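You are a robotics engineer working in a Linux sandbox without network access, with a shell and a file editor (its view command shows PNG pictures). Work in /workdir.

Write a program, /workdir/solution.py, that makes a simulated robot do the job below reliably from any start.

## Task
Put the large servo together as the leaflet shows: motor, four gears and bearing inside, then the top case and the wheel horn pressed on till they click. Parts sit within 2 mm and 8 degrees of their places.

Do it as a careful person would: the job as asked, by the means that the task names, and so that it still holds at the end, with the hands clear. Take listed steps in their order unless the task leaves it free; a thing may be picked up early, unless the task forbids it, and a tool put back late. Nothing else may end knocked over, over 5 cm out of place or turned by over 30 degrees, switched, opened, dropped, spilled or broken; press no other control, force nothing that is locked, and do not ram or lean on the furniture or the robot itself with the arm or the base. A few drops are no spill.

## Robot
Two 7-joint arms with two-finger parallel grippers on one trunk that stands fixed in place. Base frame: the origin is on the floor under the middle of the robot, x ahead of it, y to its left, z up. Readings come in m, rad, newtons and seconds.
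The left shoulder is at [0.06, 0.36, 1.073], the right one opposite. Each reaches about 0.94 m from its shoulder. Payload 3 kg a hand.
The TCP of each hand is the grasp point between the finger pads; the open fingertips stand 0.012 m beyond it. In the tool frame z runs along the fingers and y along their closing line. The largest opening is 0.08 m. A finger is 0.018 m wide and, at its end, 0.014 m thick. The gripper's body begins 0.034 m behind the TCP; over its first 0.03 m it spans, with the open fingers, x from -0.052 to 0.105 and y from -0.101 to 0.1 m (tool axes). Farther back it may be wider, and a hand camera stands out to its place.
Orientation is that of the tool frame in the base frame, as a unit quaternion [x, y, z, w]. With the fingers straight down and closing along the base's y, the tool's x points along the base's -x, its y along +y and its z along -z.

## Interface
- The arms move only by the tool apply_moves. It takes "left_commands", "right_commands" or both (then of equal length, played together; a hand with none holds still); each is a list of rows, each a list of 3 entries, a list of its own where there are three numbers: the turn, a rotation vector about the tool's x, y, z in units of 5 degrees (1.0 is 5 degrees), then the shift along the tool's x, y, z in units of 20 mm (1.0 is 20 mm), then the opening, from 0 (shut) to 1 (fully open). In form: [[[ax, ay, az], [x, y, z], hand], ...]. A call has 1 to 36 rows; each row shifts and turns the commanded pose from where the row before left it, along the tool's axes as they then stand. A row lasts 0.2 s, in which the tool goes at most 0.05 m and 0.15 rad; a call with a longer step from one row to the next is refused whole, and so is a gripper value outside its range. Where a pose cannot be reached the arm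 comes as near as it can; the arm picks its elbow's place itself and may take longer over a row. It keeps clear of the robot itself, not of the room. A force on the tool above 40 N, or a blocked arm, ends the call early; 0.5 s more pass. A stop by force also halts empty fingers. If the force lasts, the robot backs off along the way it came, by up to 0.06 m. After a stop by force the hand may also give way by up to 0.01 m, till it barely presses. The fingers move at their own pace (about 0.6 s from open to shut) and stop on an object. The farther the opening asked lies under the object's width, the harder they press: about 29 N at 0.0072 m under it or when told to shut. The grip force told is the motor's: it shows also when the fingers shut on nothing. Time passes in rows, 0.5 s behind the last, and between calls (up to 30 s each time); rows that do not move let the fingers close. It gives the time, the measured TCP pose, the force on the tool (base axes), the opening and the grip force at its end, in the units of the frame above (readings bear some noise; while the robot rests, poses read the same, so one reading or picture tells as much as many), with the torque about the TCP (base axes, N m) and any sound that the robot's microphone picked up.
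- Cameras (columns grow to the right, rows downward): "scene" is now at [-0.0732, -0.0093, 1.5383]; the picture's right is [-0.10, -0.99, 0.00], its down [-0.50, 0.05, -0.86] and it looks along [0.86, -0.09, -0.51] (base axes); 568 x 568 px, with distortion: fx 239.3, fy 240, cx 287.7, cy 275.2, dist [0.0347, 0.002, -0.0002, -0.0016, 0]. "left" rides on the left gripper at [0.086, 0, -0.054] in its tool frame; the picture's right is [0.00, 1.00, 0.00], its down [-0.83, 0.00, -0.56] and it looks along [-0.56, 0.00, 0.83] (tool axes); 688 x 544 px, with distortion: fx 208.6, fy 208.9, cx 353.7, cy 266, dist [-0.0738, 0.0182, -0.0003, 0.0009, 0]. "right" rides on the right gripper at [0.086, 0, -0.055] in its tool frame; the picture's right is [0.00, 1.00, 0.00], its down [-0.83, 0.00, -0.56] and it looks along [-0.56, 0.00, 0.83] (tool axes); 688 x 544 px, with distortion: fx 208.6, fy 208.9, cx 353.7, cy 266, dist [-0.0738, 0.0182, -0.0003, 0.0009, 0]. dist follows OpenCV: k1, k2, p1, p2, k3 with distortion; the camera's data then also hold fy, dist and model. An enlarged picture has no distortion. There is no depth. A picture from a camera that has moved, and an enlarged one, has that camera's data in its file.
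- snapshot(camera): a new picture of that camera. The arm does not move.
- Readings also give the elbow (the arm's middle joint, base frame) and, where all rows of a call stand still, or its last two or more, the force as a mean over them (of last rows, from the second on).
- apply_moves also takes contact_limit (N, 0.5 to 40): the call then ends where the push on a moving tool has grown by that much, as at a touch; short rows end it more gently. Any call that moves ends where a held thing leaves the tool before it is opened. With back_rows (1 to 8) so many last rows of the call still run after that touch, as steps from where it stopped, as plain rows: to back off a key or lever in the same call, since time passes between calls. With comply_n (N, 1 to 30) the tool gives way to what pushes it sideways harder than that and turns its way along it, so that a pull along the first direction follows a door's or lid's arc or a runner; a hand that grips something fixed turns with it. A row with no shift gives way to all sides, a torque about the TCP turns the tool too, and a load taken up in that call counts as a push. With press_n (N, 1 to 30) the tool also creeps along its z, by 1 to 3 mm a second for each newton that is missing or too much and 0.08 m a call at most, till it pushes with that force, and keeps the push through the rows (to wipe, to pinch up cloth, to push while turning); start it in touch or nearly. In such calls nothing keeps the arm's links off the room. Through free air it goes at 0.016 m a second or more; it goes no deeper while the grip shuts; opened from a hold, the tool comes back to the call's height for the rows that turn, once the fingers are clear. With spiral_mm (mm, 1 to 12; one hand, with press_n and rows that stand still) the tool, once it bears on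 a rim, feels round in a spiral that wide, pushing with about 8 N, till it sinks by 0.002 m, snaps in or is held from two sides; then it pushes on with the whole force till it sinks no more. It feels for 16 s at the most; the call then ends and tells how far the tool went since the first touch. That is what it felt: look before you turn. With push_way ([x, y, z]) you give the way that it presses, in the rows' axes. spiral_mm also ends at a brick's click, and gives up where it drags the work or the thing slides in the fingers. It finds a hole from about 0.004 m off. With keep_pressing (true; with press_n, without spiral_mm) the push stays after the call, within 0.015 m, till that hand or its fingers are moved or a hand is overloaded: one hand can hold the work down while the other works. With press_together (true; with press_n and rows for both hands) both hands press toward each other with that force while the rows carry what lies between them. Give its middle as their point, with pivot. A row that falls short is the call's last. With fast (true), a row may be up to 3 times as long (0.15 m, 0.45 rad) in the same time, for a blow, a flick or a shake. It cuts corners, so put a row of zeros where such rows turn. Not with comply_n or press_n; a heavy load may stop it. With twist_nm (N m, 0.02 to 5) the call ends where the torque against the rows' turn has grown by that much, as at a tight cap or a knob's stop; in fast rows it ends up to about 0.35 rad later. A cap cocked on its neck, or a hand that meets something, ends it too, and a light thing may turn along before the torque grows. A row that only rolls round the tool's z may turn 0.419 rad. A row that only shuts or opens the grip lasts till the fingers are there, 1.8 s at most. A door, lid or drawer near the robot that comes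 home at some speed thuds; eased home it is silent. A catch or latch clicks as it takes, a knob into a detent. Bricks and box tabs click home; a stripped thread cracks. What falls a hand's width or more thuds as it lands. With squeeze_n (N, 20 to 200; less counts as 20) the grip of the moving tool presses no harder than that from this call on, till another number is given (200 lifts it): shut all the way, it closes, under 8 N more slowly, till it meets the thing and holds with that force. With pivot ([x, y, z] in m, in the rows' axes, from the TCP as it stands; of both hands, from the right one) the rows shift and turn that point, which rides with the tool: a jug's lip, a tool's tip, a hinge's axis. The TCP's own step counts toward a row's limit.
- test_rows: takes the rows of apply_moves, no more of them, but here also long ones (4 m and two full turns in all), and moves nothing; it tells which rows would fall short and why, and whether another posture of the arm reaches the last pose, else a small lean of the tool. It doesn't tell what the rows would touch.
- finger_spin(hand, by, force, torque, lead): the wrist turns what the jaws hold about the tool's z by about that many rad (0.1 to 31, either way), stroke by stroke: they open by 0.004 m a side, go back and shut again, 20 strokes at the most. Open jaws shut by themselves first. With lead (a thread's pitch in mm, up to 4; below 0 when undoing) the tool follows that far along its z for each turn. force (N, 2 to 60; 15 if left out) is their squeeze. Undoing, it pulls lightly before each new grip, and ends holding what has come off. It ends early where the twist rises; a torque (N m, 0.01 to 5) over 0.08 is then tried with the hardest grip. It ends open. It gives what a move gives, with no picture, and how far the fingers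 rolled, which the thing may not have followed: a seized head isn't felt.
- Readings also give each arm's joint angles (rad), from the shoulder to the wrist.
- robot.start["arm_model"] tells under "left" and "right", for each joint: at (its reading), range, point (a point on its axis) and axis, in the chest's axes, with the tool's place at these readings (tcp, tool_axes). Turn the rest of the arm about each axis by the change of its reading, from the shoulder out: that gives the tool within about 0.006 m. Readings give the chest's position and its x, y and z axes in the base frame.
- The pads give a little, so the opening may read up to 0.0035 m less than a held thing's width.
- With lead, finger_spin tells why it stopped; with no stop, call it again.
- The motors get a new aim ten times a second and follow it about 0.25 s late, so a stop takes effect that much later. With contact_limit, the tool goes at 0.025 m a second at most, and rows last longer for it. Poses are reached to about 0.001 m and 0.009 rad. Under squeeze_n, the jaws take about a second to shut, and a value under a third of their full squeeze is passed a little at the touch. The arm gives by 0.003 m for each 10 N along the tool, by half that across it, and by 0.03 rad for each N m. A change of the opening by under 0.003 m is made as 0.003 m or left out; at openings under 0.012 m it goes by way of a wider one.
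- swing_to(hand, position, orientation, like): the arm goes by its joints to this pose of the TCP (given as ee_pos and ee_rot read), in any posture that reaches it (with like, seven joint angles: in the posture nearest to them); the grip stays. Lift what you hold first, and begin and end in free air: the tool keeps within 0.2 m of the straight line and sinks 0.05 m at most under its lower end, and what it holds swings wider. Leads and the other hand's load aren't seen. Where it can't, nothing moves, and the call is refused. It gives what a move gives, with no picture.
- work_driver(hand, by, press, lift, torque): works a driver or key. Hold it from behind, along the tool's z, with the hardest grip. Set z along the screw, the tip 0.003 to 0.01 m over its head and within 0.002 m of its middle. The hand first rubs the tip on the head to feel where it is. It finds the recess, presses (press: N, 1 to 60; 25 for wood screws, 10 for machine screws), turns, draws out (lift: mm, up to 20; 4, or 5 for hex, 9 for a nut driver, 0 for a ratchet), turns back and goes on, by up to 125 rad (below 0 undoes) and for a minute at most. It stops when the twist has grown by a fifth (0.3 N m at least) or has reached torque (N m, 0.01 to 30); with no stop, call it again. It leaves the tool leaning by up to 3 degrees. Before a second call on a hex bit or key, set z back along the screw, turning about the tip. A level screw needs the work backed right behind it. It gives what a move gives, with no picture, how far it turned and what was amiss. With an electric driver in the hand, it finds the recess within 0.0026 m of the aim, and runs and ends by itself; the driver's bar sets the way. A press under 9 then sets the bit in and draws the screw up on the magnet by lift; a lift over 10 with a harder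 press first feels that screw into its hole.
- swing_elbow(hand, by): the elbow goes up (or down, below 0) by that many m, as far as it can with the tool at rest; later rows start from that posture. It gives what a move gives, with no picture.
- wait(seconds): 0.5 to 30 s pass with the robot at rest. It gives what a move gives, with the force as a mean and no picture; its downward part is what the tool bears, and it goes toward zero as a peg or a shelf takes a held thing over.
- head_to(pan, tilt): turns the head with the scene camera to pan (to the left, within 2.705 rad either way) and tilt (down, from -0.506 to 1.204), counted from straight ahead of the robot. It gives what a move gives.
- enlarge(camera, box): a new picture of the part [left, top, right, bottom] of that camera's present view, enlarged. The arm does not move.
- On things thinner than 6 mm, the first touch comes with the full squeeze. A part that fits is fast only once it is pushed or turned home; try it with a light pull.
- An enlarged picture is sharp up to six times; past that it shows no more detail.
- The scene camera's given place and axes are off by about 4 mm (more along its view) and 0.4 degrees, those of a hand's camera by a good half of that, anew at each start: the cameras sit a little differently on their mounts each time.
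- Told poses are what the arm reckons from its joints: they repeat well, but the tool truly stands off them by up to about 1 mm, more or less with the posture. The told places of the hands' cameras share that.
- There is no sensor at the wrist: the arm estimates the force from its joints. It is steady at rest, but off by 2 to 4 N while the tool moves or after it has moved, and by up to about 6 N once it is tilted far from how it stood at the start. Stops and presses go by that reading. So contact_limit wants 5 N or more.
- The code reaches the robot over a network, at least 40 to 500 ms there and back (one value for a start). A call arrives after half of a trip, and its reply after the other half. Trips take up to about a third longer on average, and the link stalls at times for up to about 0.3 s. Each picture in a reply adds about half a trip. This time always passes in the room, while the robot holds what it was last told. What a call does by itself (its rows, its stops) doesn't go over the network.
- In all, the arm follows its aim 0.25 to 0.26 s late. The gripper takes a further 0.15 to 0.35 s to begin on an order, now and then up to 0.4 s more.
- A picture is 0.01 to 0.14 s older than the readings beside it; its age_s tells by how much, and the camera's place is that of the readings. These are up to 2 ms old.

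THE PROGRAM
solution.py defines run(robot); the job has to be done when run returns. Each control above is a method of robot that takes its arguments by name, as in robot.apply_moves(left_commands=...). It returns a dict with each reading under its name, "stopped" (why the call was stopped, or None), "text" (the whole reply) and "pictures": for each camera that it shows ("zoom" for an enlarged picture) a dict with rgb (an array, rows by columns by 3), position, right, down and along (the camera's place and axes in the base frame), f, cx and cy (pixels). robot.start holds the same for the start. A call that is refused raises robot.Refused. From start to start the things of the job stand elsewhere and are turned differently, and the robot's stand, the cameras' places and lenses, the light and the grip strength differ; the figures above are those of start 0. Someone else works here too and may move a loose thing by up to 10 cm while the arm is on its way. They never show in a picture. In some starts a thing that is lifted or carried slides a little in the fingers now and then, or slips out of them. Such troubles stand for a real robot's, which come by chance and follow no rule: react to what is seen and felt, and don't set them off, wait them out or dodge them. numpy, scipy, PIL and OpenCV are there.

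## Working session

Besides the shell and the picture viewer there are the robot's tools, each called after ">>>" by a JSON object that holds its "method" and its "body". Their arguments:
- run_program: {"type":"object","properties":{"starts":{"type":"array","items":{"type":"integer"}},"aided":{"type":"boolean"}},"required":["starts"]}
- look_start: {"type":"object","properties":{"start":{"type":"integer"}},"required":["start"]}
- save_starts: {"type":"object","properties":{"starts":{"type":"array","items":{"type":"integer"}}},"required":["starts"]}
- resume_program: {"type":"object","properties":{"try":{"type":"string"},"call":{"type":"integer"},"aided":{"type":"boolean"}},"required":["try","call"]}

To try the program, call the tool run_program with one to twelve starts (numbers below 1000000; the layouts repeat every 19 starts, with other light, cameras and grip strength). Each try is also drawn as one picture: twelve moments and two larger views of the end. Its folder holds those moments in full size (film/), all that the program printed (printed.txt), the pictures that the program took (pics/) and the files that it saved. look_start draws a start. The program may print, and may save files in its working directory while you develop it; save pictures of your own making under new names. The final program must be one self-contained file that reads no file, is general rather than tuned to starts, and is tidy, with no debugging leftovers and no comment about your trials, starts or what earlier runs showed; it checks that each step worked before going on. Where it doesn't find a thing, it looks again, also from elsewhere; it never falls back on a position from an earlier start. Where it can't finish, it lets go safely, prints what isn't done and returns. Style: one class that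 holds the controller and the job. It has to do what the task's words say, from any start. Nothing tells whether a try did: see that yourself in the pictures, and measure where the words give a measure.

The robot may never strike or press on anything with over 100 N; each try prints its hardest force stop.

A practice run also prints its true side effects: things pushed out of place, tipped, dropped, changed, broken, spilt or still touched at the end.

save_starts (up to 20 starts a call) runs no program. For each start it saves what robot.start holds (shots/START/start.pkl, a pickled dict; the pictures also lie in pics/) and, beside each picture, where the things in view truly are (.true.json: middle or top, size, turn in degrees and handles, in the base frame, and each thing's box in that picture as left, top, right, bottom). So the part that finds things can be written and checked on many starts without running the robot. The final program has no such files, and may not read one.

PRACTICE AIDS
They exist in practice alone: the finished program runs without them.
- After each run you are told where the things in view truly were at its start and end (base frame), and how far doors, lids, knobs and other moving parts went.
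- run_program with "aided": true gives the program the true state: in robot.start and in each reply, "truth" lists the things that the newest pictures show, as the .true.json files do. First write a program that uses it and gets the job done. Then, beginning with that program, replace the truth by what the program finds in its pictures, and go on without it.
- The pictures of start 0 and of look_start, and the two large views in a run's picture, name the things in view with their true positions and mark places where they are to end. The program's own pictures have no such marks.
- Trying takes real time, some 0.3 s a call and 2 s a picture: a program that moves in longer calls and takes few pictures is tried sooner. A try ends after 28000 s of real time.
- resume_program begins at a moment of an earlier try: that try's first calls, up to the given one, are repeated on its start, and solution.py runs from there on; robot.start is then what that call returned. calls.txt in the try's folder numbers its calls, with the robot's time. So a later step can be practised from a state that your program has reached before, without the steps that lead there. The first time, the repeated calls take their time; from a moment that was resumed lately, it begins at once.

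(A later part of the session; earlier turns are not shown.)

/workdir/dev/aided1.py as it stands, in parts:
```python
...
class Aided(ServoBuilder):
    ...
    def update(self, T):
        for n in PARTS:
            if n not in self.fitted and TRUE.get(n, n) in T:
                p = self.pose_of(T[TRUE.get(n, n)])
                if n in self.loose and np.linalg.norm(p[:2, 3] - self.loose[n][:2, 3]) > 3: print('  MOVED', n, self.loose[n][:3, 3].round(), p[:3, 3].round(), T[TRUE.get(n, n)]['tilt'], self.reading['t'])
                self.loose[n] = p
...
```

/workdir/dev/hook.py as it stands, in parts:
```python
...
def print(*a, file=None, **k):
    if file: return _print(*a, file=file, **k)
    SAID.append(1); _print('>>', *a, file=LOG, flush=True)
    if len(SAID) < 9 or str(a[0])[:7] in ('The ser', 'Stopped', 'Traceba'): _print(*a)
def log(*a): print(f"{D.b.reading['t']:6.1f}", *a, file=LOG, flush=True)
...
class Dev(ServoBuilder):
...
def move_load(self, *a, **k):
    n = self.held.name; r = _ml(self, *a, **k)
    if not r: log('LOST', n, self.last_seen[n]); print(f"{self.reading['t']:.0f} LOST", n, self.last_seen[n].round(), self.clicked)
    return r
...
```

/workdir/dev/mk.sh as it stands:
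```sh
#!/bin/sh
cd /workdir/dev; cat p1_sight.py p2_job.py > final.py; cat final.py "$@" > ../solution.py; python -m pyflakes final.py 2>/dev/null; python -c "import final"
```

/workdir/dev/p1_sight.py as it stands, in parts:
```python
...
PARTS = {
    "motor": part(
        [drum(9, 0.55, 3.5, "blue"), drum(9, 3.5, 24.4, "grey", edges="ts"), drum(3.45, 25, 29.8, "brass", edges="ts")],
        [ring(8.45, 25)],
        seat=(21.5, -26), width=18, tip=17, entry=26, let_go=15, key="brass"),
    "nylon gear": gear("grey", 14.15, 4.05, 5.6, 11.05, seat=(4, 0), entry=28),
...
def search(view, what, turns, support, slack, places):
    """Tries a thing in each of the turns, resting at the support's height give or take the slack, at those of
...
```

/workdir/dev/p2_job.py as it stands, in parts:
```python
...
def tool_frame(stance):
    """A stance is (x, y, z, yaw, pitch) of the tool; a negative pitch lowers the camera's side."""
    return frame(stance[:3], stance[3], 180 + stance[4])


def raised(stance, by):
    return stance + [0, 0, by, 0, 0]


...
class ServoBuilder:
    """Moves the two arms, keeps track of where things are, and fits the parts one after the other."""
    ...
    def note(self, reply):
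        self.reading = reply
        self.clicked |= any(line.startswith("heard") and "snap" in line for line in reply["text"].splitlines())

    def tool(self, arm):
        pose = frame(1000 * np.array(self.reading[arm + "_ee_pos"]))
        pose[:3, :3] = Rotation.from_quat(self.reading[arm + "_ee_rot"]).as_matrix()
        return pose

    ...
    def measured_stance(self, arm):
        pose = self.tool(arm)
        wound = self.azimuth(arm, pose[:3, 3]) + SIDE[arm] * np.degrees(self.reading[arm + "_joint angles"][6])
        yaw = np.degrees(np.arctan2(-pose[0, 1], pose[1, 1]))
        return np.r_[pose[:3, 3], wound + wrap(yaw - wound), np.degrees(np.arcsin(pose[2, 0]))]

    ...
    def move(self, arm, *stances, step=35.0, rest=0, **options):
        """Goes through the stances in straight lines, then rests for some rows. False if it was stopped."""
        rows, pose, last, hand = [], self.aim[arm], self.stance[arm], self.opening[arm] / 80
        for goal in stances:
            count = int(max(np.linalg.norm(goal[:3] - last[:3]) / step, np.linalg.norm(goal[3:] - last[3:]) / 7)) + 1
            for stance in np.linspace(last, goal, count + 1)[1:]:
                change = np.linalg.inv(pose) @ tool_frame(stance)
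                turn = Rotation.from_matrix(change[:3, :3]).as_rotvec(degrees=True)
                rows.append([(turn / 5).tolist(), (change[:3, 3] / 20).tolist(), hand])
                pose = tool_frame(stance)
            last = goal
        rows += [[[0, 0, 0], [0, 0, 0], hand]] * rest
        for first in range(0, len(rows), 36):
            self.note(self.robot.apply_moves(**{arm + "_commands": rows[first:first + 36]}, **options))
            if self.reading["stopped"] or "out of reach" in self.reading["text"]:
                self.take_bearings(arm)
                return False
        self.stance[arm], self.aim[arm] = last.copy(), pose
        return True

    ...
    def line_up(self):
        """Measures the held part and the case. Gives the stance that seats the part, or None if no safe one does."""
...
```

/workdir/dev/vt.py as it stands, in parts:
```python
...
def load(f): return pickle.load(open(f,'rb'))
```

```bash
cd /workdir/runs; cat > ../dev/t40.py <<'EOF'
import glob, re, numpy as np
np.set_printoptions(precision=2, suppress=True, linewidth=200)
vec = lambda s: np.array(s.split(), float)
rows = {}
for f in sorted(glob.glob('/workdir/runs/0[12]*/log.txt')):
    if int(f.split('/')[-2][:3]) < 17: continue
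    L = open(f).read().splitlines()
    for i, l in enumerate(L):
        m = re.search(r'slide_in (.*) short (\S+)', l)
        if not m: continue
        j = i
        while j > 0 and ' line_up ' not in L[j]: j -= 1
        seg = L[j:i]
        goal = vec(re.search(r'\[(.*?)\]', seg[0]).group(1))
        ats = [vec(re.search(r'at \[(.*?)\]', s).group(1)) for s in seg if '  at [' in s]
        stops = [-vec(re.search(r'short \[(.*?)\]', s).group(1)) for s in seg if '  stop ' in s and re.search(r'short \[(.*?)\]', s)]
        sp = any('SPIRAL' in s for s in seg)
        full = any('SPIRAL None' in s for s in seg)
        rows.setdefault(m.group(1), []).append((f.split('/')[-2], goal, ats, stops, sp, full, m.group(2)[:5]))
for n, R in rows.items():
    print(n, len(R), 'spirals', sum(r[4] for r in R), 'full', sum(r[5] for r in R))
    if n in ('output gear', 'nylon gear'):
        for r in R: print('  ', r[0], r[1][3:].round(), r[2], r[3][:1], 'SP' * r[4], 'FULL' * r[5], r[6])
EOF
python ../dev/t40.py | sed 's/array//g'
```

```text
motor 24 spirals 2 full 1
nylon gear 21 spirals 4 full 0
   017_start12 [-70.  -9.] [([-0.02,  0.07, -0.13]), ([ 0.68, -0.33,  2.07])] []   0.066
   017_start13 [-80.  -8.] [([0.51, 0.  , 0.01]), ([0.81, 0.5 , 1.71])] []   -0.29
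   017_start2 [-70. -22.] [([ 0.26, -0.06,  0.53])] [([ 0.56, -0.36,  2.03])]   0.029
   017_start8 [-70.  -8.] [([0.17, 0.1 , 0.6 ]), ([ 0.77, -0.  ,  1.5 ])] []   -0.50
   018_start2 [-70. -20.] [([0.06, 0.08, 0.48]), ([ 0.26, -0.52,  2.08])] []   0.082
   018_start8 [-70.  -8.] [([-0.14,  0.41,  0.34]), ([-0.24,  0.01,  2.04])] []   0.042
   020_start2 [-70. -22.] [([0.78, 0.34, 0.2 ]), ([0.68, 0.24, 2.5 ])] []   0.496
   020_start6 [-70.  -8.] [([-0.3 , -0.53,  0.49]), ([-0.3 ,  0.27,  2.09])] []   0.093
   020_start8 [-70.  -8.] [([ 0.75, -0.49, -0.47]), ([0.55, 0.01, 1.93])] []   -0.06
   022_start1 [-70.  -9.] [([ 0.23, -0.51, -0.06]), ([0.23, 0.29, 1.74])] []   -0.26
   022_start7 [-70.  -8.] [([ 0.26, -0.16, -0.  ]), ([ 0.36, -0.16,  2.2 ])] []   0.198
   023_start15 [-70.  -8.] [([-0.23, -0.05, -0.16]), ([-0.03,  0.15,  2.24])] []   0.244
   024_start19 [-70. -22.] [([ 0.19, -0.24,  0.11])] [([ 0.39,  0.16, 27.41])] SP  0.609
   024_start22 [-70.  -8.] [([ 0.29,  0.36, -0.09]), ([0.49, 0.36, 1.91])] []   -0.09
   024_start23 [-70. -22.] [([ 0.32,  0.08, -0.09])] [([ 0.52,  0.48, 28.51])] SP  0.314
   024_start24 [-70.  -8.] [([ 0.24, -0.17, -0.69])] [([ 0.54,  0.13, 28.11])] SP  0.709
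   024_start28 [-70. -11.] [([ 0.43,  0.01, -0.55]), ([ 0.63, -0.49,  2.15])] []   0.153
   024_start29 [-70.  -8.] [([ 0.18, -0.21,  0.16]), ([ 0.08, -0.31,  1.26])] []   -0.73
   024_start30 [-70.  -9.] [([ 0.05,  0.35, -0.17]), ([-0.15, -0.05,  2.53])] []   0.533
   025_start20 [-70.  -9.] [([-0.52, -0.32, -0.08]), ([ 0.18, -0.52,  2.42])] []   0.418
   026_start22 [-70.  -8.] [([0.75, 0.22, 0.81])] [([ 0.45,  0.32, 28.31])] SP  -0.18
brass gear 21 spirals 8 full 0
alloy gear 20 spirals 5 full 0
output gear 19 spirals 5 full 3
   017_start12 [-50. -13.] [([-0.52,  0.22,  0.13]), ([-0.32,  0.02,  1.93])] []   -0.06
   017_start13 [50. -7.] [([ 0.25, -0.08,  0.37]), ([-0.05,  0.22,  2.67])] []   0.671
   017_start2 [ 30. -27.] [([ 0.11, -0.31,  0.05]), ([ 0.01, -0.11,  2.05])] []   0.049
   017_start8 [-50. -14.] [([-0.36,  0.26, -0.48]), ([-0.16,  0.16,  1.72])] []   -0.28
   018_start2 [ 30. -14.] [([-0.3 , -0.49,  0.13]), ([-0.1 ,  0.01,  1.83])] []   -0.16
   020_start2 [ 30. -28.] [([0.13, 0.31, 0.15]), ([0.03, 0.41, 1.95])] []   -0.04
   020_start6 [-50. -15.] [([0.  , 0.07, 0.1 ])] [([0.  , 0.27, 7.4 ])] SP  0.101
   020_start8 [-50. -14.] [([-0.16, -0.21,  0.06]), ([-0.16, -0.01,  1.86])] []   -0.14
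   022_start7 [-50. -15.] [([-0.32,  0.76,  0.12]), ([-0.42, -0.24,  1.32])] []   -0.68
   023_start15 [-50.  -6.] [([-0.06, -0.34,  0.53])] [([0.04, 0.16, 7.23])] SP FULL 1.225
   024_start19 [ 30. -28.] [([ 0.14, -0.12, -0.36]), ([-0.06, -0.32,  1.94])] []   -0.05
   024_start22 [-50.  -7.] [([-0.54, -0.07, -0.56]), ([0.26, 0.13, 2.24])] []   0.239
   024_start23 [ 30. -28.] [([-0.45,  0.31,  0.44]), ([-0.15, -0.29,  1.84])] []   -0.16
   024_start24 [-50. -14.] [([0.53, 0.75, 0.4 ])] [([0.53, 0.15, 1.5 ])]   -0.50
   024_start28 [-50. -15.] [([0.  , 0.03, 0.74])] [([0.3 , 0.43, 7.84])] SP  0.639
   024_start29 [-50. -15.] [([-0.04, -0.03,  0.36])] [([0.16, 0.27, 1.86])]   -0.13
   024_start30 [-50. -14.] [([-0.01, -0.17,  0.47])] [([-0.31,  0.43,  6.37])] SP FULL 0.765
   025_start20 [-50. -14.] [([ 0.21, -0.47,  0.49])] [([-0.19, -0.07,  6.89])] SP FULL 2.092
   026_start22 [-54.  -7.] [([ 0.82, -0.42,  0.04])] [([ 0.22, -0.02,  2.24])]   0.236
bearing 17 spirals 1 full 0
top case 15 spirals 0 full 0
horn 15 spirals 0 full 0
```

```bash
cd /workdir/dev; tail -12 hook.py; cat > peck.py <<'EOF'

D.mapped = set(); D.pecks = []
_si = Dev.slide_in
def slide_in(self, goal):
    name = self.held.name; what = PARTS[name]; arm = self.held.arm
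    if 'gear' in name and name not in D.mapped:
        D.mapped.add(name)
        top = {'nylon gear': 26.9, 'brass gear': 17.9, 'alloy gear': 15.9, 'output gear': 5.9}[name]
        offs = [(x, y) for x in (-1.2, -0.6, 0, 0.6, 1.2) for y in (-1.2, -0.6, 0, 0.6, 1.2) if abs(x) + abs(y) < 2] + [(0, 0)] * 3
        np.random.default_rng(1).shuffle(offs)
        for dx, dy in offs:
            aim = goal + [dx, dy, 0, 0, 0]
            here = self.stance[arm].copy(); here[2] = goal[2] + top + 3.5
            if not self.move_load(here, raised(aim, top + 3.5)): return None
            above = self.tool(arm)[:3, 3] - goal[:3]
            self.note(self.robot.wait(seconds=0.5)); above2 = self.tool(arm)[:3, 3] - goal[:3]
            if not self.move_load(raised(aim, top - 5), step=1.5, contact_limit=7): return None
            end = self.tool(arm)[:3, 3] - goal[:3]
            D.pecks.append(dict(name=name, off=(dx, dy), above=above, above2=above2, end=end, top=top, stopped=self.reading['stopped'], force=self.reading[arm + '_ft_force'], goal=goal))
            pickle.dump(D.pecks, open('pecks.pkl', 'wb'))
        here = self.stance[arm].copy(); here[2] = goal[2] + what.entry + 8
        self.move_load(here, raised(goal, what.entry + 8))
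        g2 = self.line_up(); log('AFTER PECKS', name, g2 - goal); goal = g2
        self.move_load(raised(goal, what.entry + 3))
    return _si(self, goal)
Dev.slide_in = slide_in
_fit = Dev.fit
def fit(self, name):
    if name == 'bearing': raise RuntimeError('test over')
    return _fit(self, name)
Dev.fit = fit
EOF
./mk.sh hook.py peck.py
```

```text
traced('seek', lambda s, r, a: f"{a[0]} {r} {pz(s.loose.get(a[0]))}", lambda r, a: True)
traced('put_aside', lambda s, r, a: '', lambda r, a: True)
_ml = Dev.move_load
def move_load(self, *a, **k):
    n = self.held.name; r = _ml(self, *a, **k)
    if not r: log('LOST', n, self.last_seen[n]); print(f"{self.reading['t']:.0f} LOST", n, self.last_seen[n].round(), self.clicked)
    return r
Dev.move_load = move_load
def run(robot):
    D.b = Dev(robot)
    try: D.b.build()
    except Exception: print(traceback.format_exc()[-700:])
```

>>> {"method": "run_program", "body": {"starts": [102,101,2], "aided": true}}

```text
start 102: the program ran to its end; ended at 792 s after 504 calls; force stops 0; side effects: none; picture: runs/028_start102/film.png
truly, at the start (base frame, m): servo motor middle [0.858, -0.159, 0.767], turned 132.0 degrees; nylon gear middle [0.815, 0.225, 0.766], turned -90.0 degrees; brass gear middle [0.705, 0.14, 0.766], turned -90.0 degrees; alloy gear middle [0.815, 0.135, 0.767], turned -90.0 degrees; output gear middle [0.705, 0.23, 0.774], turned -90.0 degrees; ball bearing middle [0.705, -0.105, 0.764], turned -90.0 degrees; servo top case middle [0.631, -0.214, 0.77], turned 160.0 degrees; wheel horn middle [0.762, -0.276, 0.759], turned -141.0 degrees; gear grease jar middle [0.64, 0.37, 0.769], turned -90.0 degrees; canopy polish bottle middle [0.715, 0.37, 0.789], turned -90.0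 degrees; bearing oil bottle middle [0.79, 0.37, 0.78], turned -90.0 degrees; lower servo case middle [0.775, 0.01, 0.783], turned -90.0 degrees; servo building board middle [0.755, 0.01, 0.754], turned -90.0 degrees; folded teal t-shirt middle [0.688, -0.435, 0.771], turned -89.0 degrees; red towel middle [0.73, 0.537, 0.763], its own corners [[0.682, 0.52, 0.745], [0.672, 0.455, 0.746], [0.792, 0.552, 0.745], [0.777, 0.639, 0.752]], 21% lying open; folded teal t-shirt middle [0.697, -0.442, 0.75], turned -91.0 degrees
truly, at the end (base frame, m): servo motor middle [0.774, 0.032, 0.775], turned -160.0 degrees; nylon gear middle [0.774, 0.014, 0.791], turned -161.0 degrees; brass gear middle [0.775, -0.006, 0.797], turned -128.0 degrees; alloy gear middle [0.774, 0.014, 0.803], turned -150.0 degrees; output gear middle [0.774, -0.006, 0.817], turned -178.0 degrees; ball bearing middle [0.705, -0.105, 0.764], turned -90.0 degrees; servo top case middle [0.631, -0.214, 0.77], turned 160.0 degrees; wheel horn middle [0.762, -0.276, 0.759], turned -141.0 degrees; gear grease jar middle [0.64, 0.37, 0.769], turned -90.0 degrees; folded teal t-shirt middle [0.688, -0.435, 0.771], turned -89.0 degrees; canopy polish bottle middle [0.715, 0.37, 0.789], turned -90.0 degrees; folded teal t-shirt middle [0.697, -0.442, 0.75], turned -91.0 degrees; red towel middle [0.73, 0.537, 0.763], its own corners [[0.682, 0.52, 0.745], [0.672, 0.455, 0.746], [0.792, 0.552, 0.745], [0.777, 0.639, 0.752]], 21% lying open; bearing oil bottle middle [0.79, 0.37, 0.78], turned -90.0 degrees; caddy middle [0.745, 0.535, 0.756], turned -90.0 degrees
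330 spiral nylon gear
482 spiral brass gear
Stopped: test over. Not fitted: bearing, top case, horn.

start 101: the program ran to its end; ended at 749 s after 497 calls; force stops 0; side effects: none; picture: runs/028_start101/film.png
truly, at the start (base frame, m): servo motor middle [0.754, 0.215, 0.767], turned -93.0 degrees; nylon gear middle [0.815, 0.225, 0.766], turned -90.0 degrees; brass gear middle [0.705, 0.14, 0.766], turned -90.0 degrees; alloy gear middle [0.815, 0.135, 0.767], turned -90.0 degrees; output gear middle [0.705, 0.23, 0.774], turned -90.0 degrees; ball bearing middle [0.705, -0.105, 0.764], turned -90.0 degrees; servo top case middle [0.612, -0.228, 0.77], turned -80.0 degrees; wheel horn middle [0.76, -0.251, 0.759], turned 135.0 degrees; canopy polish bottle middle [0.715, 0.37, 0.789], turned -90.0 degrees; gear grease jar middle [0.64, 0.37, 0.769], turned -90.0 degrees; bearing oil bottle middle [0.79, 0.37, 0.78], turned -90.0 degrees; red towel middle [0.73, 0.537, 0.763], its own corners [[0.682, 0.52, 0.745], [0.672, 0.455, 0.746], [0.792, 0.552, 0.745], [0.777, 0.639, 0.752]], 21% lying open; lower servo case middle [0.775, 0.01, 0.783], turned -90.0 degrees; servo building board middle [0.755, 0.01, 0.754], turned -90.0 degrees; caddy middle [0.745, 0.535, 0.756], turned -90.0 degrees; folded teal t-shirt middle [0.688, -0.435, 0.771], turned -89.0 degrees
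truly, at the end (base frame, m): servo motor middle [0.775, 0.032, 0.775], turned 175.0 degrees; nylon gear middle [0.776, 0.015, 0.791], turned -162.0 degrees; brass gear middle [0.776, -0.006, 0.797], turned -128.0 degrees; alloy gear middle [0.776, 0.014, 0.803], turned -159.0 degrees; output gear middle [0.775, -0.006, 0.817], turned -141.0 degrees; ball bearing middle [0.705, -0.105, 0.764], turned -90.0 degrees; servo top case middle [0.612, -0.228, 0.77], turned -80.0 degrees; wheel horn middle [0.76, -0.251, 0.759], turned 135.0 degrees; gear grease jar middle [0.64, 0.37, 0.769], turned -90.0 degrees; folded teal t-shirt middle [0.688, -0.435, 0.771], turned -89.0 degrees; canopy polish bottle middle [0.715, 0.37, 0.789], turned -90.0 degrees; folded teal t-shirt middle [0.697, -0.442, 0.75], turned -91.0 degrees; red towel middle [0.73, 0.537, 0.763], its own corners [[0.682, 0.52, 0.745], [0.672, 0.455, 0.746], [0.792, 0.552, 0.745], [0.777, 0.639, 0.752]], 21% lying open; bearing oil bottle middle [0.79, 0.37, 0.78], turned -90.0 degrees; caddy middle [0.745, 0.535, 0.756], turned -90.0 degrees
449 spiral brass gear
Stopped: test over. Not fitted: bearing, top case, horn.

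start 2: the program ran to its end; ended at 757 s after 505 calls; force stops 0; side effects: none; picture: runs/028_start2/film.png
truly, at the start (base frame, m): servo motor middle [0.659, -0.153, 0.767], turned 147.0 degrees; nylon gear middle [0.815, 0.175, 0.766], turned -90.0 degrees; brass gear middle [0.705, 0.09, 0.766], turned -90.0 degrees; alloy gear middle [0.815, 0.085, 0.767], turned -90.0 degrees; output gear middle [0.705, 0.18, 0.774], turned -90.0 degrees; ball bearing middle [0.705, -0.155, 0.764], turned -90.0 degrees; servo top case middle [0.868, -0.248, 0.77], turned -123.0 degrees; wheel horn middle [0.673, -0.267, 0.759], turned -132.0 degrees; gear grease jar middle [0.64, 0.32, 0.769], turned -90.0 degrees; canopy polish bottle middle [0.715, 0.32, 0.789], turned -90.0 degrees; lower servo case middle [0.775, -0.04, 0.783], turned -90.0 degrees; servo building board middle [0.755, -0.04, 0.754], turned -90.0 degrees; folded teal t-shirt middle [0.688, -0.485, 0.771], turned -89.0 degrees
truly, at the end (base frame, m): servo motor middle [0.775, -0.02, 0.775], turned -156.0 degrees; nylon gear middle [0.775, -0.036, 0.791], turned 179.0 degrees; brass gear middle [0.775, -0.057, 0.797], turned -33.0 degrees; alloy gear middle [0.775, -0.036, 0.803], turned -136.0 degrees; output gear middle [0.776, -0.057, 0.817], turned -99.0 degrees; ball bearing middle [0.705, -0.155, 0.764], turned -90.0 degrees; servo top case middle [0.868, -0.248, 0.77], turned -123.0 degrees; wheel horn middle [0.673, -0.267, 0.759], turned -132.0 degrees; gear grease jar middle [0.64, 0.32, 0.769], turned -90.0 degrees; folded teal t-shirt middle [0.688, -0.485, 0.771], turned -89.0 degrees; canopy polish bottle middle [0.715, 0.32, 0.789], turned -90.0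 degrees; folded teal t-shirt middle [0.697, -0.492, 0.75], turned -91.0 degrees; red towel middle [0.73, 0.487, 0.763], its own corners [[0.682, 0.47, 0.745], [0.672, 0.405, 0.746], [0.792, 0.502, 0.745], [0.777, 0.589, 0.752]], 21% lying open; caddy middle [0.745, 0.485, 0.756], turned -90.0 degrees; bearing oil bottle middle [0.79, 0.32, 0.78], turned -90.0 degrees
Stopped: test over. Not fitted: bearing, top case, horn.
```

```bash
cd /workdir/dev; cat > t41.py <<'EOF'
import pickle, glob, sys, numpy as np, cv2
np.set_printoptions(precision=2, suppress=True, linewidth=200)
runs = sorted(glob.glob(f'/workdir/runs/{sys.argv[1]}_*/pecks.pkl'))
names = ['nylon gear', 'brass gear', 'alloy gear', 'output gear']
S = 300; img = np.full((S * len(runs), S * 4, 3), 255, np.uint8)
errs = []; settle = []
for r, f in enumerate(runs):
    P = pickle.load(open(f, 'rb'))
    for c, n in enumerate(names):
        o = np.array([S * c + S // 2, S * r + S // 2])
        for k in (-2, -1, 0, 1, 2):
            cv2.line(img, (o[0] + 70 * k, o[1] - 140), (o[0] + 70 * k, o[1] + 140), (225, 225, 225) if k else (150, 150, 150)); cv2.line(img, (o[0] - 140, o[1] + 70 * k), (o[0] + 140, o[1] + 70 * k), (225, 225, 225) if k else (150, 150, 150))
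        Q = [p for p in P if p['name'] == n]
        if not Q: continue
        cv2.putText(img, f"{f.split('/')[-2]} {n} {Q[0]['goal'][3]:.0f}", (S * c + 5, S * r + 12), 0, 0.4, (0, 0, 0))
        for p in Q:
            ok = p['end'][2] < p['top'] - 3.2
            px = lambda v: tuple((o + 70 * np.array([v[0], -v[1]])).astype(int).tolist())
            cv2.line(img, px(p['off']), px(p['end']), (200, 200, 200))
            cv2.circle(img, px(p['off']), 2, (0, 160, 0) if ok else (0, 0, 255), -1)
            cv2.circle(img, px(p['end']), 6, (0, 160, 0) if ok else (0, 0, 255), 2)
            errs.append(np.r_[p['above'][:2] - p['off'], p['above2'][:2] - p['off'], p['end'][:2] - p['off']])
        print(f.split('/')[-2], n, 'z-top', np.array([p['end'][2] - p['top'] for p in Q]).round(1))
errs = np.array(errs); print(errs.mean(0), errs.std(0)); print(np.corrcoef(errs.T))
cv2.imwrite('/tmp/a.png', img)
EOF
python t41.py 028; grep -h "AFTER PECKS" ../runs/028*/log.txt
```

```text
028_start101 nylon gear z-top [-5.9 -0.5 -5.7 -5.1 -5.3 -5.2 -4.8 -0.4 -0.7 -4.6 -5.  -5.3 -0.7  1.2 -5.2 -5.  -5.3 -5.5 -6.  -5.7 -5.9 -5.3 -5.3 -5.2]
028_start101 brass gear z-top [-5.4 -0.4 -5.6 -5.9 -0.3 -0.6 -5.   0.3 -0.3 -0.5 -5.3 -5.3 -0.3  1.5 -5.8 -5.8 -0.5  1.   0.3  1.1  0.2  1.3 -5.5 -0.1]
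028_start101 alloy gear z-top [ -5.5  -5.4  -6.   -6.6  -6.3  -6.7  -6.8  -6.9  -7.5  -7.5  -7.8  -7.9  -8.1  -8.7  -8.7  -8.6  -9.1  -9.2 -10.1  -9.7 -10.1  -9.9 -10.1 -10.7]
028_start101 output gear z-top [-4.  -4.1 -0.2  1.3 -4.8 -5.  -4.6 -4.8 -4.7  1.3 -5.2 -4.8 -4.3 -5.1 -4.9 -5.1 -4.6 -0.4 -5.1 -5.  -4.9 -4.8 -0.1 -5.2]
028_start102 nylon gear z-top [-5.5 -5.1 -5.3 -5.4 -5.4 -5.7 -5.6 -5.3 -0.9 -4.8 -4.5 -0.3 -5.2 -5.3 -5.6 -5.2 -4.6 -5.  -5.2 -0.9  0.  -0.3 -5.6 -0.3]
028_start102 brass gear z-top [-4.9 -5.1 -5.7 -5.8 -5.9 -6.  -6.4 -7.  -0.5 -4.9 -5.4 -5.7 -0.5  1.5  1.6 -5.6  0.7  1.3  0.2  1.3  0.6  1.3 -5.5  0.1]
028_start102 alloy gear z-top [-4.8  0.2 -0.3 -0.3  0.2  0.5 -5.9  0.2  0.3  0.1 -5.1 -5.8 -5.5  0.4  1.2 -4.9  1.5 -4.9 -0.3  1.2  1.3  1.1 -5.6  1.2]
028_start102 output gear z-top [-5.8 -5.2 -6.1 -6.3 -5.9 -6.4 -6.3 -6.3 -6.4 -6.1 -5.5 -5.6 -6.1 -6.  -5.9 -5.4 -5.5 -5.8 -5.9 -6.1 -6.3 -6.2 -5.7 -6.2]
028_start2 nylon gear z-top [-5.2 -5.5 -4.7 -4.2 -4.  -4.  -0.3 -4.9 -0.9 -4.6 -4.3 -4.  -4.3  1.1 -4.9 -5.4  0.1  0.9 -0.5 -0.8  0.8  0.3 -5.3 -0.5]
028_start2 brass gear z-top [-5.1 -5.  -0.9  0.4 -1.  -4.  -4.1 -0.9 -0.3 -4.9 -5.2 -0.2 -5.2 -4.7 -4.8 -4.3 -4.5 -4.2 -4.6 -4.2 -0.4  1.2 -5.2 -5.5]
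028_start2 alloy gear z-top [-4.7 -0.5 -4.7 -4.6 -4.4 -4.3 -0.1 -4.4  0.2 -5.2 -5.3 -4.5 -4.   0.6 -5.1 -4.8  0.1 -3.9 -0.1 -0.1 -0.7 -5.1 -4.4  0.3]
028_start2 output gear z-top [-5.2 -5.3 -6.  -6.3 -6.3 -6.2 -6.1 -6.3 -6.3 -6.1 -6.  -6.1 -6.3 -5.9 -6.1 -6.1 -6.1 -6.  -6.3 -6.3 -6.2 -6.2 -6.2 -6.1]
[-0.3   0.32 -0.3   0.32 -0.22  0.41] [0.62 0.93 0.59 0.9  0.57 0.85]
[[ 1.   -0.23  0.97 -0.24  0.75 -0.19]
 [-0.23  1.   -0.27  0.98 -0.3   0.89]
 [ 0.97 -0.27  1.   -0.27  0.78 -0.21]
 [-0.24  0.98 -0.27  1.   -0.3   0.91]
 [ 0.75 -0.3   0.78 -0.3   1.   -0.24]
 [-0.19  0.89 -0.21  0.91 -0.24  1.  ]]
 293.4 AFTER PECKS nylon gear [ 0.69  0.16 -0.03  0.   -0.23]
 437.4 AFTER PECKS brass gear [ 0.25  0.13  0.02  0.   -0.23]
 586.2 AFTER PECKS alloy gear [ 0.74  1.75  1.75  0.   -1.88]
 733.2 AFTER PECKS output gear [-0.39 -0.1  -0.46  0.   -0.07]
 322.6 AFTER PECKS nylon gear [ 0.6  -0.88  0.24  0.    0.01]
 474.0 AFTER PECKS brass gear [ 0.42 -0.14  0.18  0.    0.18]
 623.8 AFTER PECKS alloy gear [-0.59 -0.1   0.03  0.   -0.68]
 775.5 AFTER PECKS output gear [-0.1   0.79 -0.44  0.    0.82]
 307.2 AFTER PECKS nylon gear [ 0.7  -0.97  0.01  0.   -0.5 ]
 452.6 AFTER PECKS brass gear [ 0.25  0.99  2.76  0.   -0.81]
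 595.8 AFTER PECKS alloy gear [ 0.27  0.84  0.04  0.   -4.53]
 742.8 AFTER PECKS output gear [-0.33  0.21  0.18  0.   -0.79]
```

View /tmp/a.png

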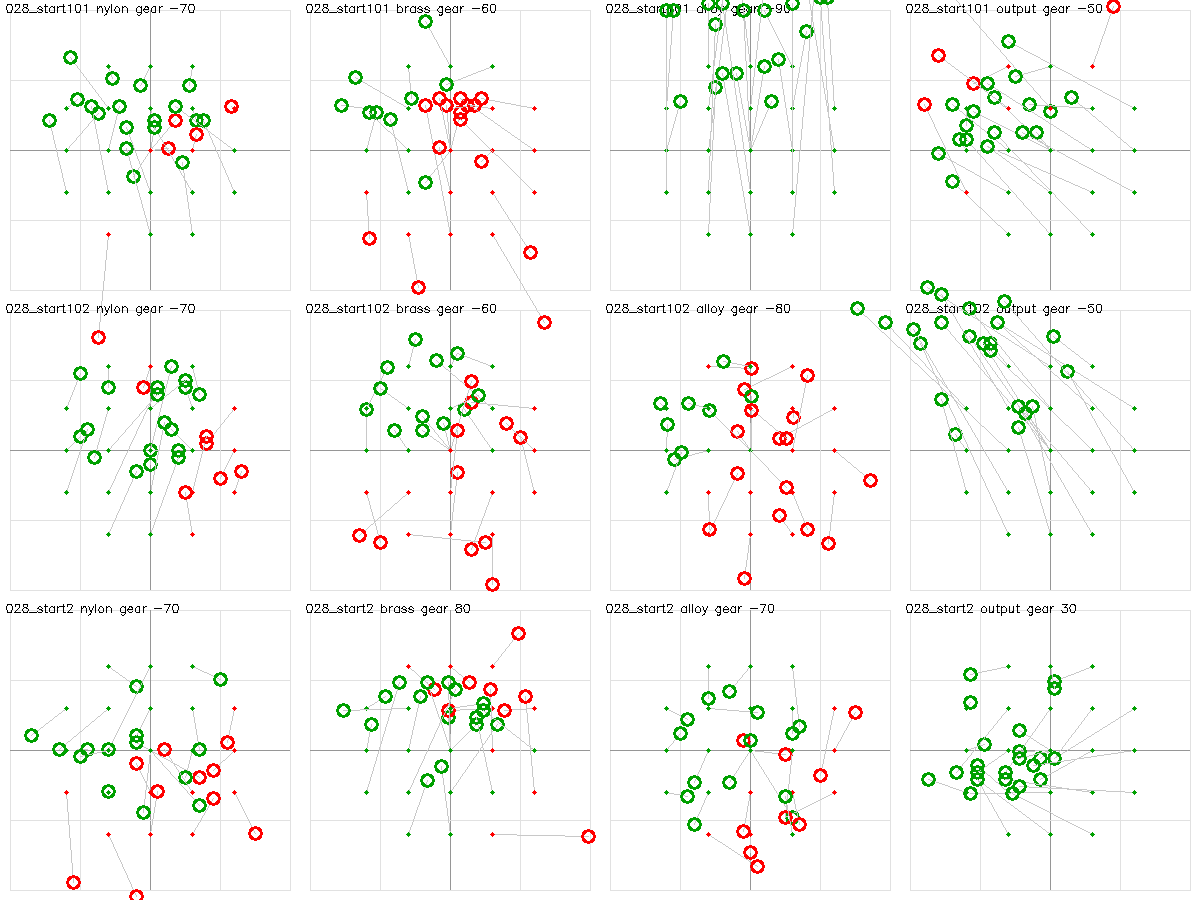

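```bash
cd /workdir/dev; cat > drift.py <<'EOF'

np.set_printoptions(precision=2, suppress=True, linewidth=200)
def run(robot):
    b = ServoBuilder(robot); arm = 'left'
    g = np.r_[760., 20, 900, -70, -14]
    b.move(arm, g)
    err = lambda: b.tool(arm)[:3, 3] - b.stance[arm][:3]
    print('arrive', err(), b.measured_stance(arm) - g)
    for label, kw in (('plain 1.5', dict(step=1.5)), ('contact 1.5', dict(step=1.5, contact_limit=7)), ('contact 3', dict(step=3, contact_limit=9)), ('one row', {})):
        out = []
        for k in range(10):
            b.move(arm, raised(g, -8.5), **kw); e1 = err()
            b.move(arm, g); out.append(np.r_[e1, err()])
        print(label); print(np.array(out).T)
    print(b.reading['text'][:600])
    out = []
    for k in range(6):
        b.note(robot.wait(seconds=0.5)); out.append(err())
    print(np.array(out).T)
EOF
./mk.sh drift.py
```

```text
(no output)
```

>>> {"method": "run_program", "body": {"starts": [102], "aided": true}}

```text
start 102: the program ran to its end; ended at 108 s after 87 calls; force stops 0; side effects: none; picture: runs/029_start102/film.png
truly, at the start (base frame, m): servo motor middle [0.858, -0.159, 0.767], turned 132.0 degrees; nylon gear middle [0.815, 0.225, 0.766], turned -90.0 degrees; brass gear middle [0.705, 0.14, 0.766], turned -90.0 degrees; alloy gear middle [0.815, 0.135, 0.767], turned -90.0 degrees; output gear middle [0.705, 0.23, 0.774], turned -90.0 degrees; ball bearing middle [0.705, -0.105, 0.764], turned -90.0 degrees; servo top case middle [0.631, -0.214, 0.77], turned 160.0 degrees; wheel horn middle [0.762, -0.276, 0.759], turned -141.0 degrees; gear grease jar middle [0.64, 0.37, 0.769], turned -90.0 degrees; canopy polish bottle middle [0.715, 0.37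, 0.789], turned -90.0 degrees; bearing oil bottle middle [0.79, 0.37, 0.78], turned -90.0 degrees; lower servo case middle [0.775, 0.01, 0.783], turned -90.0 degrees; servo building board middle [0.755, 0.01, 0.754], turned -90.0 degrees; folded teal t-shirt middle [0.688, -0.435, 0.771], turned -89.0 degrees; red towel middle [0.73, 0.537, 0.763], its own corners [[0.682, 0.52, 0.745], [0.672, 0.455, 0.746], [0.792, 0.552, 0.745], [0.777, 0.639, 0.752]], 21% lying open; folded teal t-shirt middle [0.697, -0.442, 0.75], turned -91.0 degrees
truly, at the end (base frame, m): servo motor middle [0.858, -0.159, 0.767], turned 132.0 degrees; nylon gear middle [0.815, 0.225, 0.766], turned -90.0 degrees; brass gear middle [0.705, 0.14, 0.766], turned -90.0 degrees; alloy gear middle [0.815, 0.135, 0.767], turned -90.0 degrees; output gear middle [0.705, 0.23, 0.774], turned -90.0 degrees; ball bearing middle [0.705, -0.105, 0.764], turned -90.0 degrees; servo top case middle [0.631, -0.214, 0.77], turned 160.0 degrees; wheel horn middle [0.762, -0.276, 0.759], turned -141.0 degrees; lower servo case middle [0.775, 0.01, 0.783], turned -90.0 degrees; servo building board middle [0.755, 0.01, 0.754], turned -90.0 degrees; servo leaflet middle [1.069, -0.037, 0.873], turned -83.0 degrees; canopy polish bottle middle [0.715, 0.37, 0.789], turned -90.0 degrees; bearing oil bottle middle [0.79, 0.37, 0.78], turned -90.0 degrees; folded teal t-shirt middle [0.688, -0.435, 0.771], turned -89.0 degrees; gear grease jar middle [0.64, 0.37, 0.769], turned -90.0 degrees; folded teal t-shirt middle [0.697, -0.442, 0.75], turned -91.0 degrees
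arrive [ 0.5 -0.4 -0.1] [ 0.5  -0.4  -0.1  -0.25  0.01]
plain 1.5
[[ 0.5  0.2  0.2  0.1  1.1  0.7  0.7  0.8  1.2  1. ]
 [ 0.2  0.1 -0.5 -0.6 -1.3 -1.2 -1.3 -2.3 -2.4 -2.9]
 [ 0.   0.2 -0.1 -0.2  0.1 -1.  -0.9 -0.8 -1.2 -1. ]
 [ 0.2  0.3  0.1  1.4  0.6  0.6  0.6  1.   1.2  1.2]
 [ 0.2  0.4 -0.5 -0.5 -1.1 -1.3 -1.2 -2.1 -2.2 -2.8]
 [ 0.   0.   0.1 -0.7 -0.5 -0.2 -0.7 -0.1 -1.  -0.6]]
contact 1.5
[[ 0.9  2.   1.5  1.5  1.6  1.8  2.   2.   2.   2.6]
 [-2.8 -3.4 -3.2 -3.7 -3.9 -4.6 -4.6 -5.  -5.3 -6.3]
 [-0.7 -1.8 -0.8 -0.9 -1.9 -1.2 -2.2 -2.1 -2.  -2.8]
 [ 0.9  1.4  1.5  1.4  1.4  1.9  2.1  2.   2.1  2.6]
 [-2.7 -3.5 -3.2 -3.7 -3.9 -4.4 -4.7 -5.  -5.3 -6.2]
 [-1.5 -0.9 -1.4 -1.4 -1.3 -2.2 -1.6 -1.9 -2.7 -2.3]]
contact 3
[[ 2.4  2.6  2.6  2.4  2.6  2.6  2.8  2.9  2.5  2.4]
 [-6.3 -6.3 -6.3 -5.8 -5.9 -6.  -5.7 -5.3 -6.1 -5.9]
 [-2.1 -2.  -1.7 -1.9 -1.5 -1.  -1.  -1.3 -1.1 -0.9]
 [ 2.7  2.5  2.3  2.7  2.8  2.5  2.6  2.4  2.7  2.5]
 [-6.  -5.9 -5.9 -5.6 -5.9 -5.4 -5.4 -6.6 -5.9 -5.9]
 [-2.2 -2.2 -2.3 -2.3 -2.4 -2.4 -2.  -1.8 -1.6 -1.2]]
one row
[[ 2.5  2.3  2.4  2.2  2.5  2.5  2.2  2.2  2.5  2.5]
 [-6.1 -5.9 -5.9 -5.9 -5.8 -5.5 -5.5 -5.4 -5.6 -5.4]
 [-0.7 -0.7 -1.1 -1.2 -1.1 -1.2 -0.7 -1.5 -0.9 -0.6]
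 [ 2.4  2.4  2.3  2.3  2.5  2.2  2.4  2.4  2.3  2.4]
 [-5.9 -5.8 -5.7 -5.8 -5.4 -5.4 -5.2 -5.4 -5.2 -5.3]
 [-1.4 -1.3 -1.3 -1.3 -1.4 -0.9 -1.2 -1.1 -1.8 -1.2]]
t: 100.9
left_ee_pos: [0.7624, 0.0147, 0.8988]
left_ee_rot: [0.569, 0.813, -0.071, 0.1]
left_ft_force: [-1.0, 0.6, -2.3]
left_ft_torque: [0.03, -0.21, -0.19]
left_opening: 0.0801
left_gripper_force: 0.0
left_joint angles: [0.182, 0.881, 0.351, 1.283, -0.117, 0.845, -0.764]
left_elbow: [0.3429, 0.2791, 1.2139]
right_ee_pos: [0.55, -0.2701, 1.0895]
right_ee_rot: [0.0, 1.0, 0.0, 0.0]
right_ft_force: [-0.7, -0.5, 0.4]
right_ft_torque: [-0.06, 0.12, -0.05]
right_opening: 0.0801
right_gripper_force: 0.1
right_joint angles: [0.098, -0.162, 0.08, 2.206, 0.014, 1.098, 0.169]
right_elbow: [0.0889, -0.35
[[ 2.3  2.3  2.3  2.3  2.3  2.3]
 [-5.4 -5.4 -5.4 -5.4 -5.4 -5.4]
 [-1.2 -1.2 -1.2 -1.2 -1.2 -1.2]]
```

```bash
cd /workdir/dev; cat > quant.py <<'EOF'

np.set_printoptions(precision=3, suppress=True, linewidth=200)
def run(robot):
    b = ServoBuilder(robot); arm = 'left'
    b.move(arm, np.r_[700., 100, 980, -70, -14])
    def go(turn, shift, n=36):
        t0 = b.tool(arm); b.note(robot.apply_moves(left_commands=[[turn, shift, 1.0]] * n)); c = np.linalg.inv(t0) @ b.tool(arm)
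        return np.r_[Rotation.from_matrix(c[:3, :3]).as_rotvec(degrees=True) / 5, c[:3, 3] / 20] / n
    for v in (0.002, 0.004, 0.007, 0.012, 0.0171, 0.023, 0.034, 0.0687):
        a = go([0, 0, 0], [v, -v, -v]); c = go([0, 0, 0], [-v, v, v])
        print('shift', v, (1000 * a[3:]).round(1), (1000 * c[3:]).round(1))
    for v in (0.003, 0.007, 0.014, 0.026):
        a = go([v, 0, -v], [0, 0, 0]); c = go([-v, 0, v], [0, 0, 0])
        print('turn', v, (1000 * a).round(1), (1000 * c).round(1))
EOF
./mk.sh quant.py
```

```text
(no output)
```

>>> {"method": "run_program", "body": {"starts": [102], "aided": true}}

```text
start 102: the program ran to its end; ended at 193 s after 25 calls; force stops 0; side effects: none; picture: runs/030_start102/film.png
truly, at the start (base frame, m): servo motor middle [0.858, -0.159, 0.767], turned 132.0 degrees; nylon gear middle [0.815, 0.225, 0.766], turned -90.0 degrees; brass gear middle [0.705, 0.14, 0.766], turned -90.0 degrees; alloy gear middle [0.815, 0.135, 0.767], turned -90.0 degrees; output gear middle [0.705, 0.23, 0.774], turned -90.0 degrees; ball bearing middle [0.705, -0.105, 0.764], turned -90.0 degrees; servo top case middle [0.631, -0.214, 0.77], turned 160.0 degrees; wheel horn middle [0.762, -0.276, 0.759], turned -141.0 degrees; gear grease jar middle [0.64, 0.37, 0.769], turned -90.0 degrees; canopy polish bottle middle [0.715, 0.37, 0.789], turned -90.0 degrees; bearing oil bottle middle [0.79, 0.37, 0.78], turned -90.0 degrees; lower servo case middle [0.775, 0.01, 0.783], turned -90.0 degrees; servo building board middle [0.755, 0.01, 0.754], turned -90.0 degrees; folded teal t-shirt middle [0.688, -0.435, 0.771], turned -89.0 degrees; red towel middle [0.73, 0.537, 0.763], its own corners [[0.682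, 0.52, 0.745], [0.672, 0.455, 0.746], [0.792, 0.552, 0.745], [0.777, 0.639, 0.752]], 21% lying open; folded teal t-shirt middle [0.697, -0.442, 0.75], turned -91.0 degrees
truly, at the end (base frame, m): servo motor middle [0.858, -0.159, 0.767], turned 132.0 degrees; nylon gear middle [0.815, 0.225, 0.766], turned -90.0 degrees; brass gear middle [0.705, 0.14, 0.766], turned -90.0 degrees; alloy gear middle [0.815, 0.135, 0.767], turned -90.0 degrees; output gear middle [0.705, 0.23, 0.774], turned -90.0 degrees; ball bearing middle [0.705, -0.105, 0.764], turned -90.0 degrees; servo top case middle [0.631, -0.214, 0.77], turned 160.0 degrees; wheel horn middle [0.762, -0.276, 0.759], turned -141.0 degrees; lower servo case middle [0.775, 0.01, 0.783], turned -90.0 degrees; servo building board middle [0.755, 0.01, 0.754], turned -90.0 degrees; canopy polish bottle middle [0.715, 0.37, 0.789], turned -90.0 degrees; gear grease jar middle [0.64, 0.37, 0.769], turned -90.0 degrees; bearing oil bottle middle [0.79, 0.37, 0.78], turned -90.0 degrees; folded teal t-shirt middle [0.688, -0.435, 0.771], turned -89.0 degrees; folded teal t-shirt middle [0.697, -0.442, 0.75], turned -91.0 degrees; servo leaflet middle [1.069, -0.037, 0.873], turned -83.0 degrees
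shift 0.002 [-0.3 -0.1 -0.1] [-0.  0.  0.]
shift 0.004 [ 4.3 -4.8 -5.5] [-5.2  4.2  5.7]
shift 0.007 [ 5.2 -4.9 -4.6] [-4.6  5.4  4.1]
shift 0.012 [  9.9  -9.9 -10. ] [-9.7  9.4 10.1]
shift 0.0171 [ 14.9 -14.8 -14.2] [-14.8  15.   15.5]
shift 0.023 [ 23.6 -24.6 -25.6] [-23.7  25.   24.8]
shift 0.034 [ 33.8 -35.3 -34.5] [-34.   35.1  35.2]
shift 0.0687 [ 70.5 -69.6 -70.1] [-70.2  70.1  70.2]
turn 0.003 [ 1.3  1.2 -2.8  0.2 -0.2 -0.2] [ 0. -0. -0.  0. -0. -0.]
turn 0.007 [ 7.5 -0.4 -7.   0.1 -0.3  0.5] [-7.5 -1.   8.8 -0.1 -0.  -0.4]
turn 0.014 [ 11.7   2.3 -13.9  -0.5  -0.3   0.1] [-11.7  -2.3  13.9  -0.2   0.1  -0.7]
turn 0.026 [ 22.7   2.  -25.6   0.2   0.4   0.8] [-24.2   0.4  24.8  -0.2  -0.7  -0.2]
```

```bash
cd /workdir/dev; python - <<'EOF'
s = open('p2_job.py').read()
a = '''                change = np.linalg.inv(pose) @ tool_frame(stance)
                turn = Rotation.from_matrix(change[:3, :3]).as_rotvec(degrees=True)
                rows.append([(turn / 5).tolist(), (change[:3, 3] / 20).tolist(), hand])
                pose = tool_frame(stance)
'''
b = '''                change = np.linalg.inv(pose) @ tool_frame(stance)
                change[:3, 3] = change[:3, 3].round(1)
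                turn = Rotation.from_matrix(change[:3, :3]).as_rotvec(degrees=True)
                rows.append([(turn / 5).tolist(), (change[:3, 3] / 20).tolist(), hand])
                pose = pose @ change
'''
assert a in s; s = s.replace(a, b)
a = '''        """Goes through the stances in straight lines, then rests for some rows. False if it was stopped."""
'''
b = '''        """Goes through the stances in straight lines, then rests for some rows. False if it was stopped.
        The robot takes shifts to a tenth of a mm, so each row makes up for what the row before left out."""
'''
assert a in s; s = s.replace(a, b)
open('p2_job.py', 'w').write(s)
EOF
cat > bias.py <<'EOF'

D.mapped = set(); D.pecks = []
_si = Dev.slide_in
def slide_in(self, goal):
    name = self.held.name; what = PARTS[name]; arm = self.held.arm
    if 'gear' in name and name not in D.mapped:
        D.mapped.add(name)
        top = {'nylon gear': 26.9, 'brass gear': 17.9, 'alloy gear': 15.9, 'output gear': 5.9}[name]
        for dx, dy in ((0, 0), (-0.8, 0), (0, 0.8), (0.8, 0), (0, -0.8), (0, 0)):
            aim = goal + [dx, dy, 0, 0, 0]
            if not self.move_load(raised(aim, top + 3)): return None
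            above = self.tool(arm)[:3, 3] - goal[:3]
            if not self.move_load(raised(aim, top - 4.5), step=1.5, contact_limit=7): return None
            end = self.tool(arm)[:3, 3] - goal[:3]; rec = dict(name=name, arm=arm, off=(dx, dy), above=above, end=end, top=top, goal=goal, case=self.case, hold=self.held.pose)
            if end[2] < top - 3:
                g = self.line_up(); rec.update(on=g, tool=self.tool(arm), case2=self.case, hold2=self.held.pose, n=D.n)
            D.pecks.append(rec); pickle.dump(D.pecks, open('pecks.pkl', 'wb'))
            here = self.stance[arm].copy(); here[2] = goal[2] + what.entry + 8
            if not self.move_load(here, raised(goal, what.entry + 8)): return None
            goal = self.line_up()
            if goal is None: return 9
        self.move_load(raised(goal, what.entry + 3))
    return _si(self, goal)
Dev.slide_in = slide_in
_fit = Dev.fit
def fit(self, name):
    if name == 'bearing': raise RuntimeError('test over')
    return _fit(self, name)
Dev.fit = fit
EOF
./mk.sh hook.py bias.py
```

```text
(no output)
```

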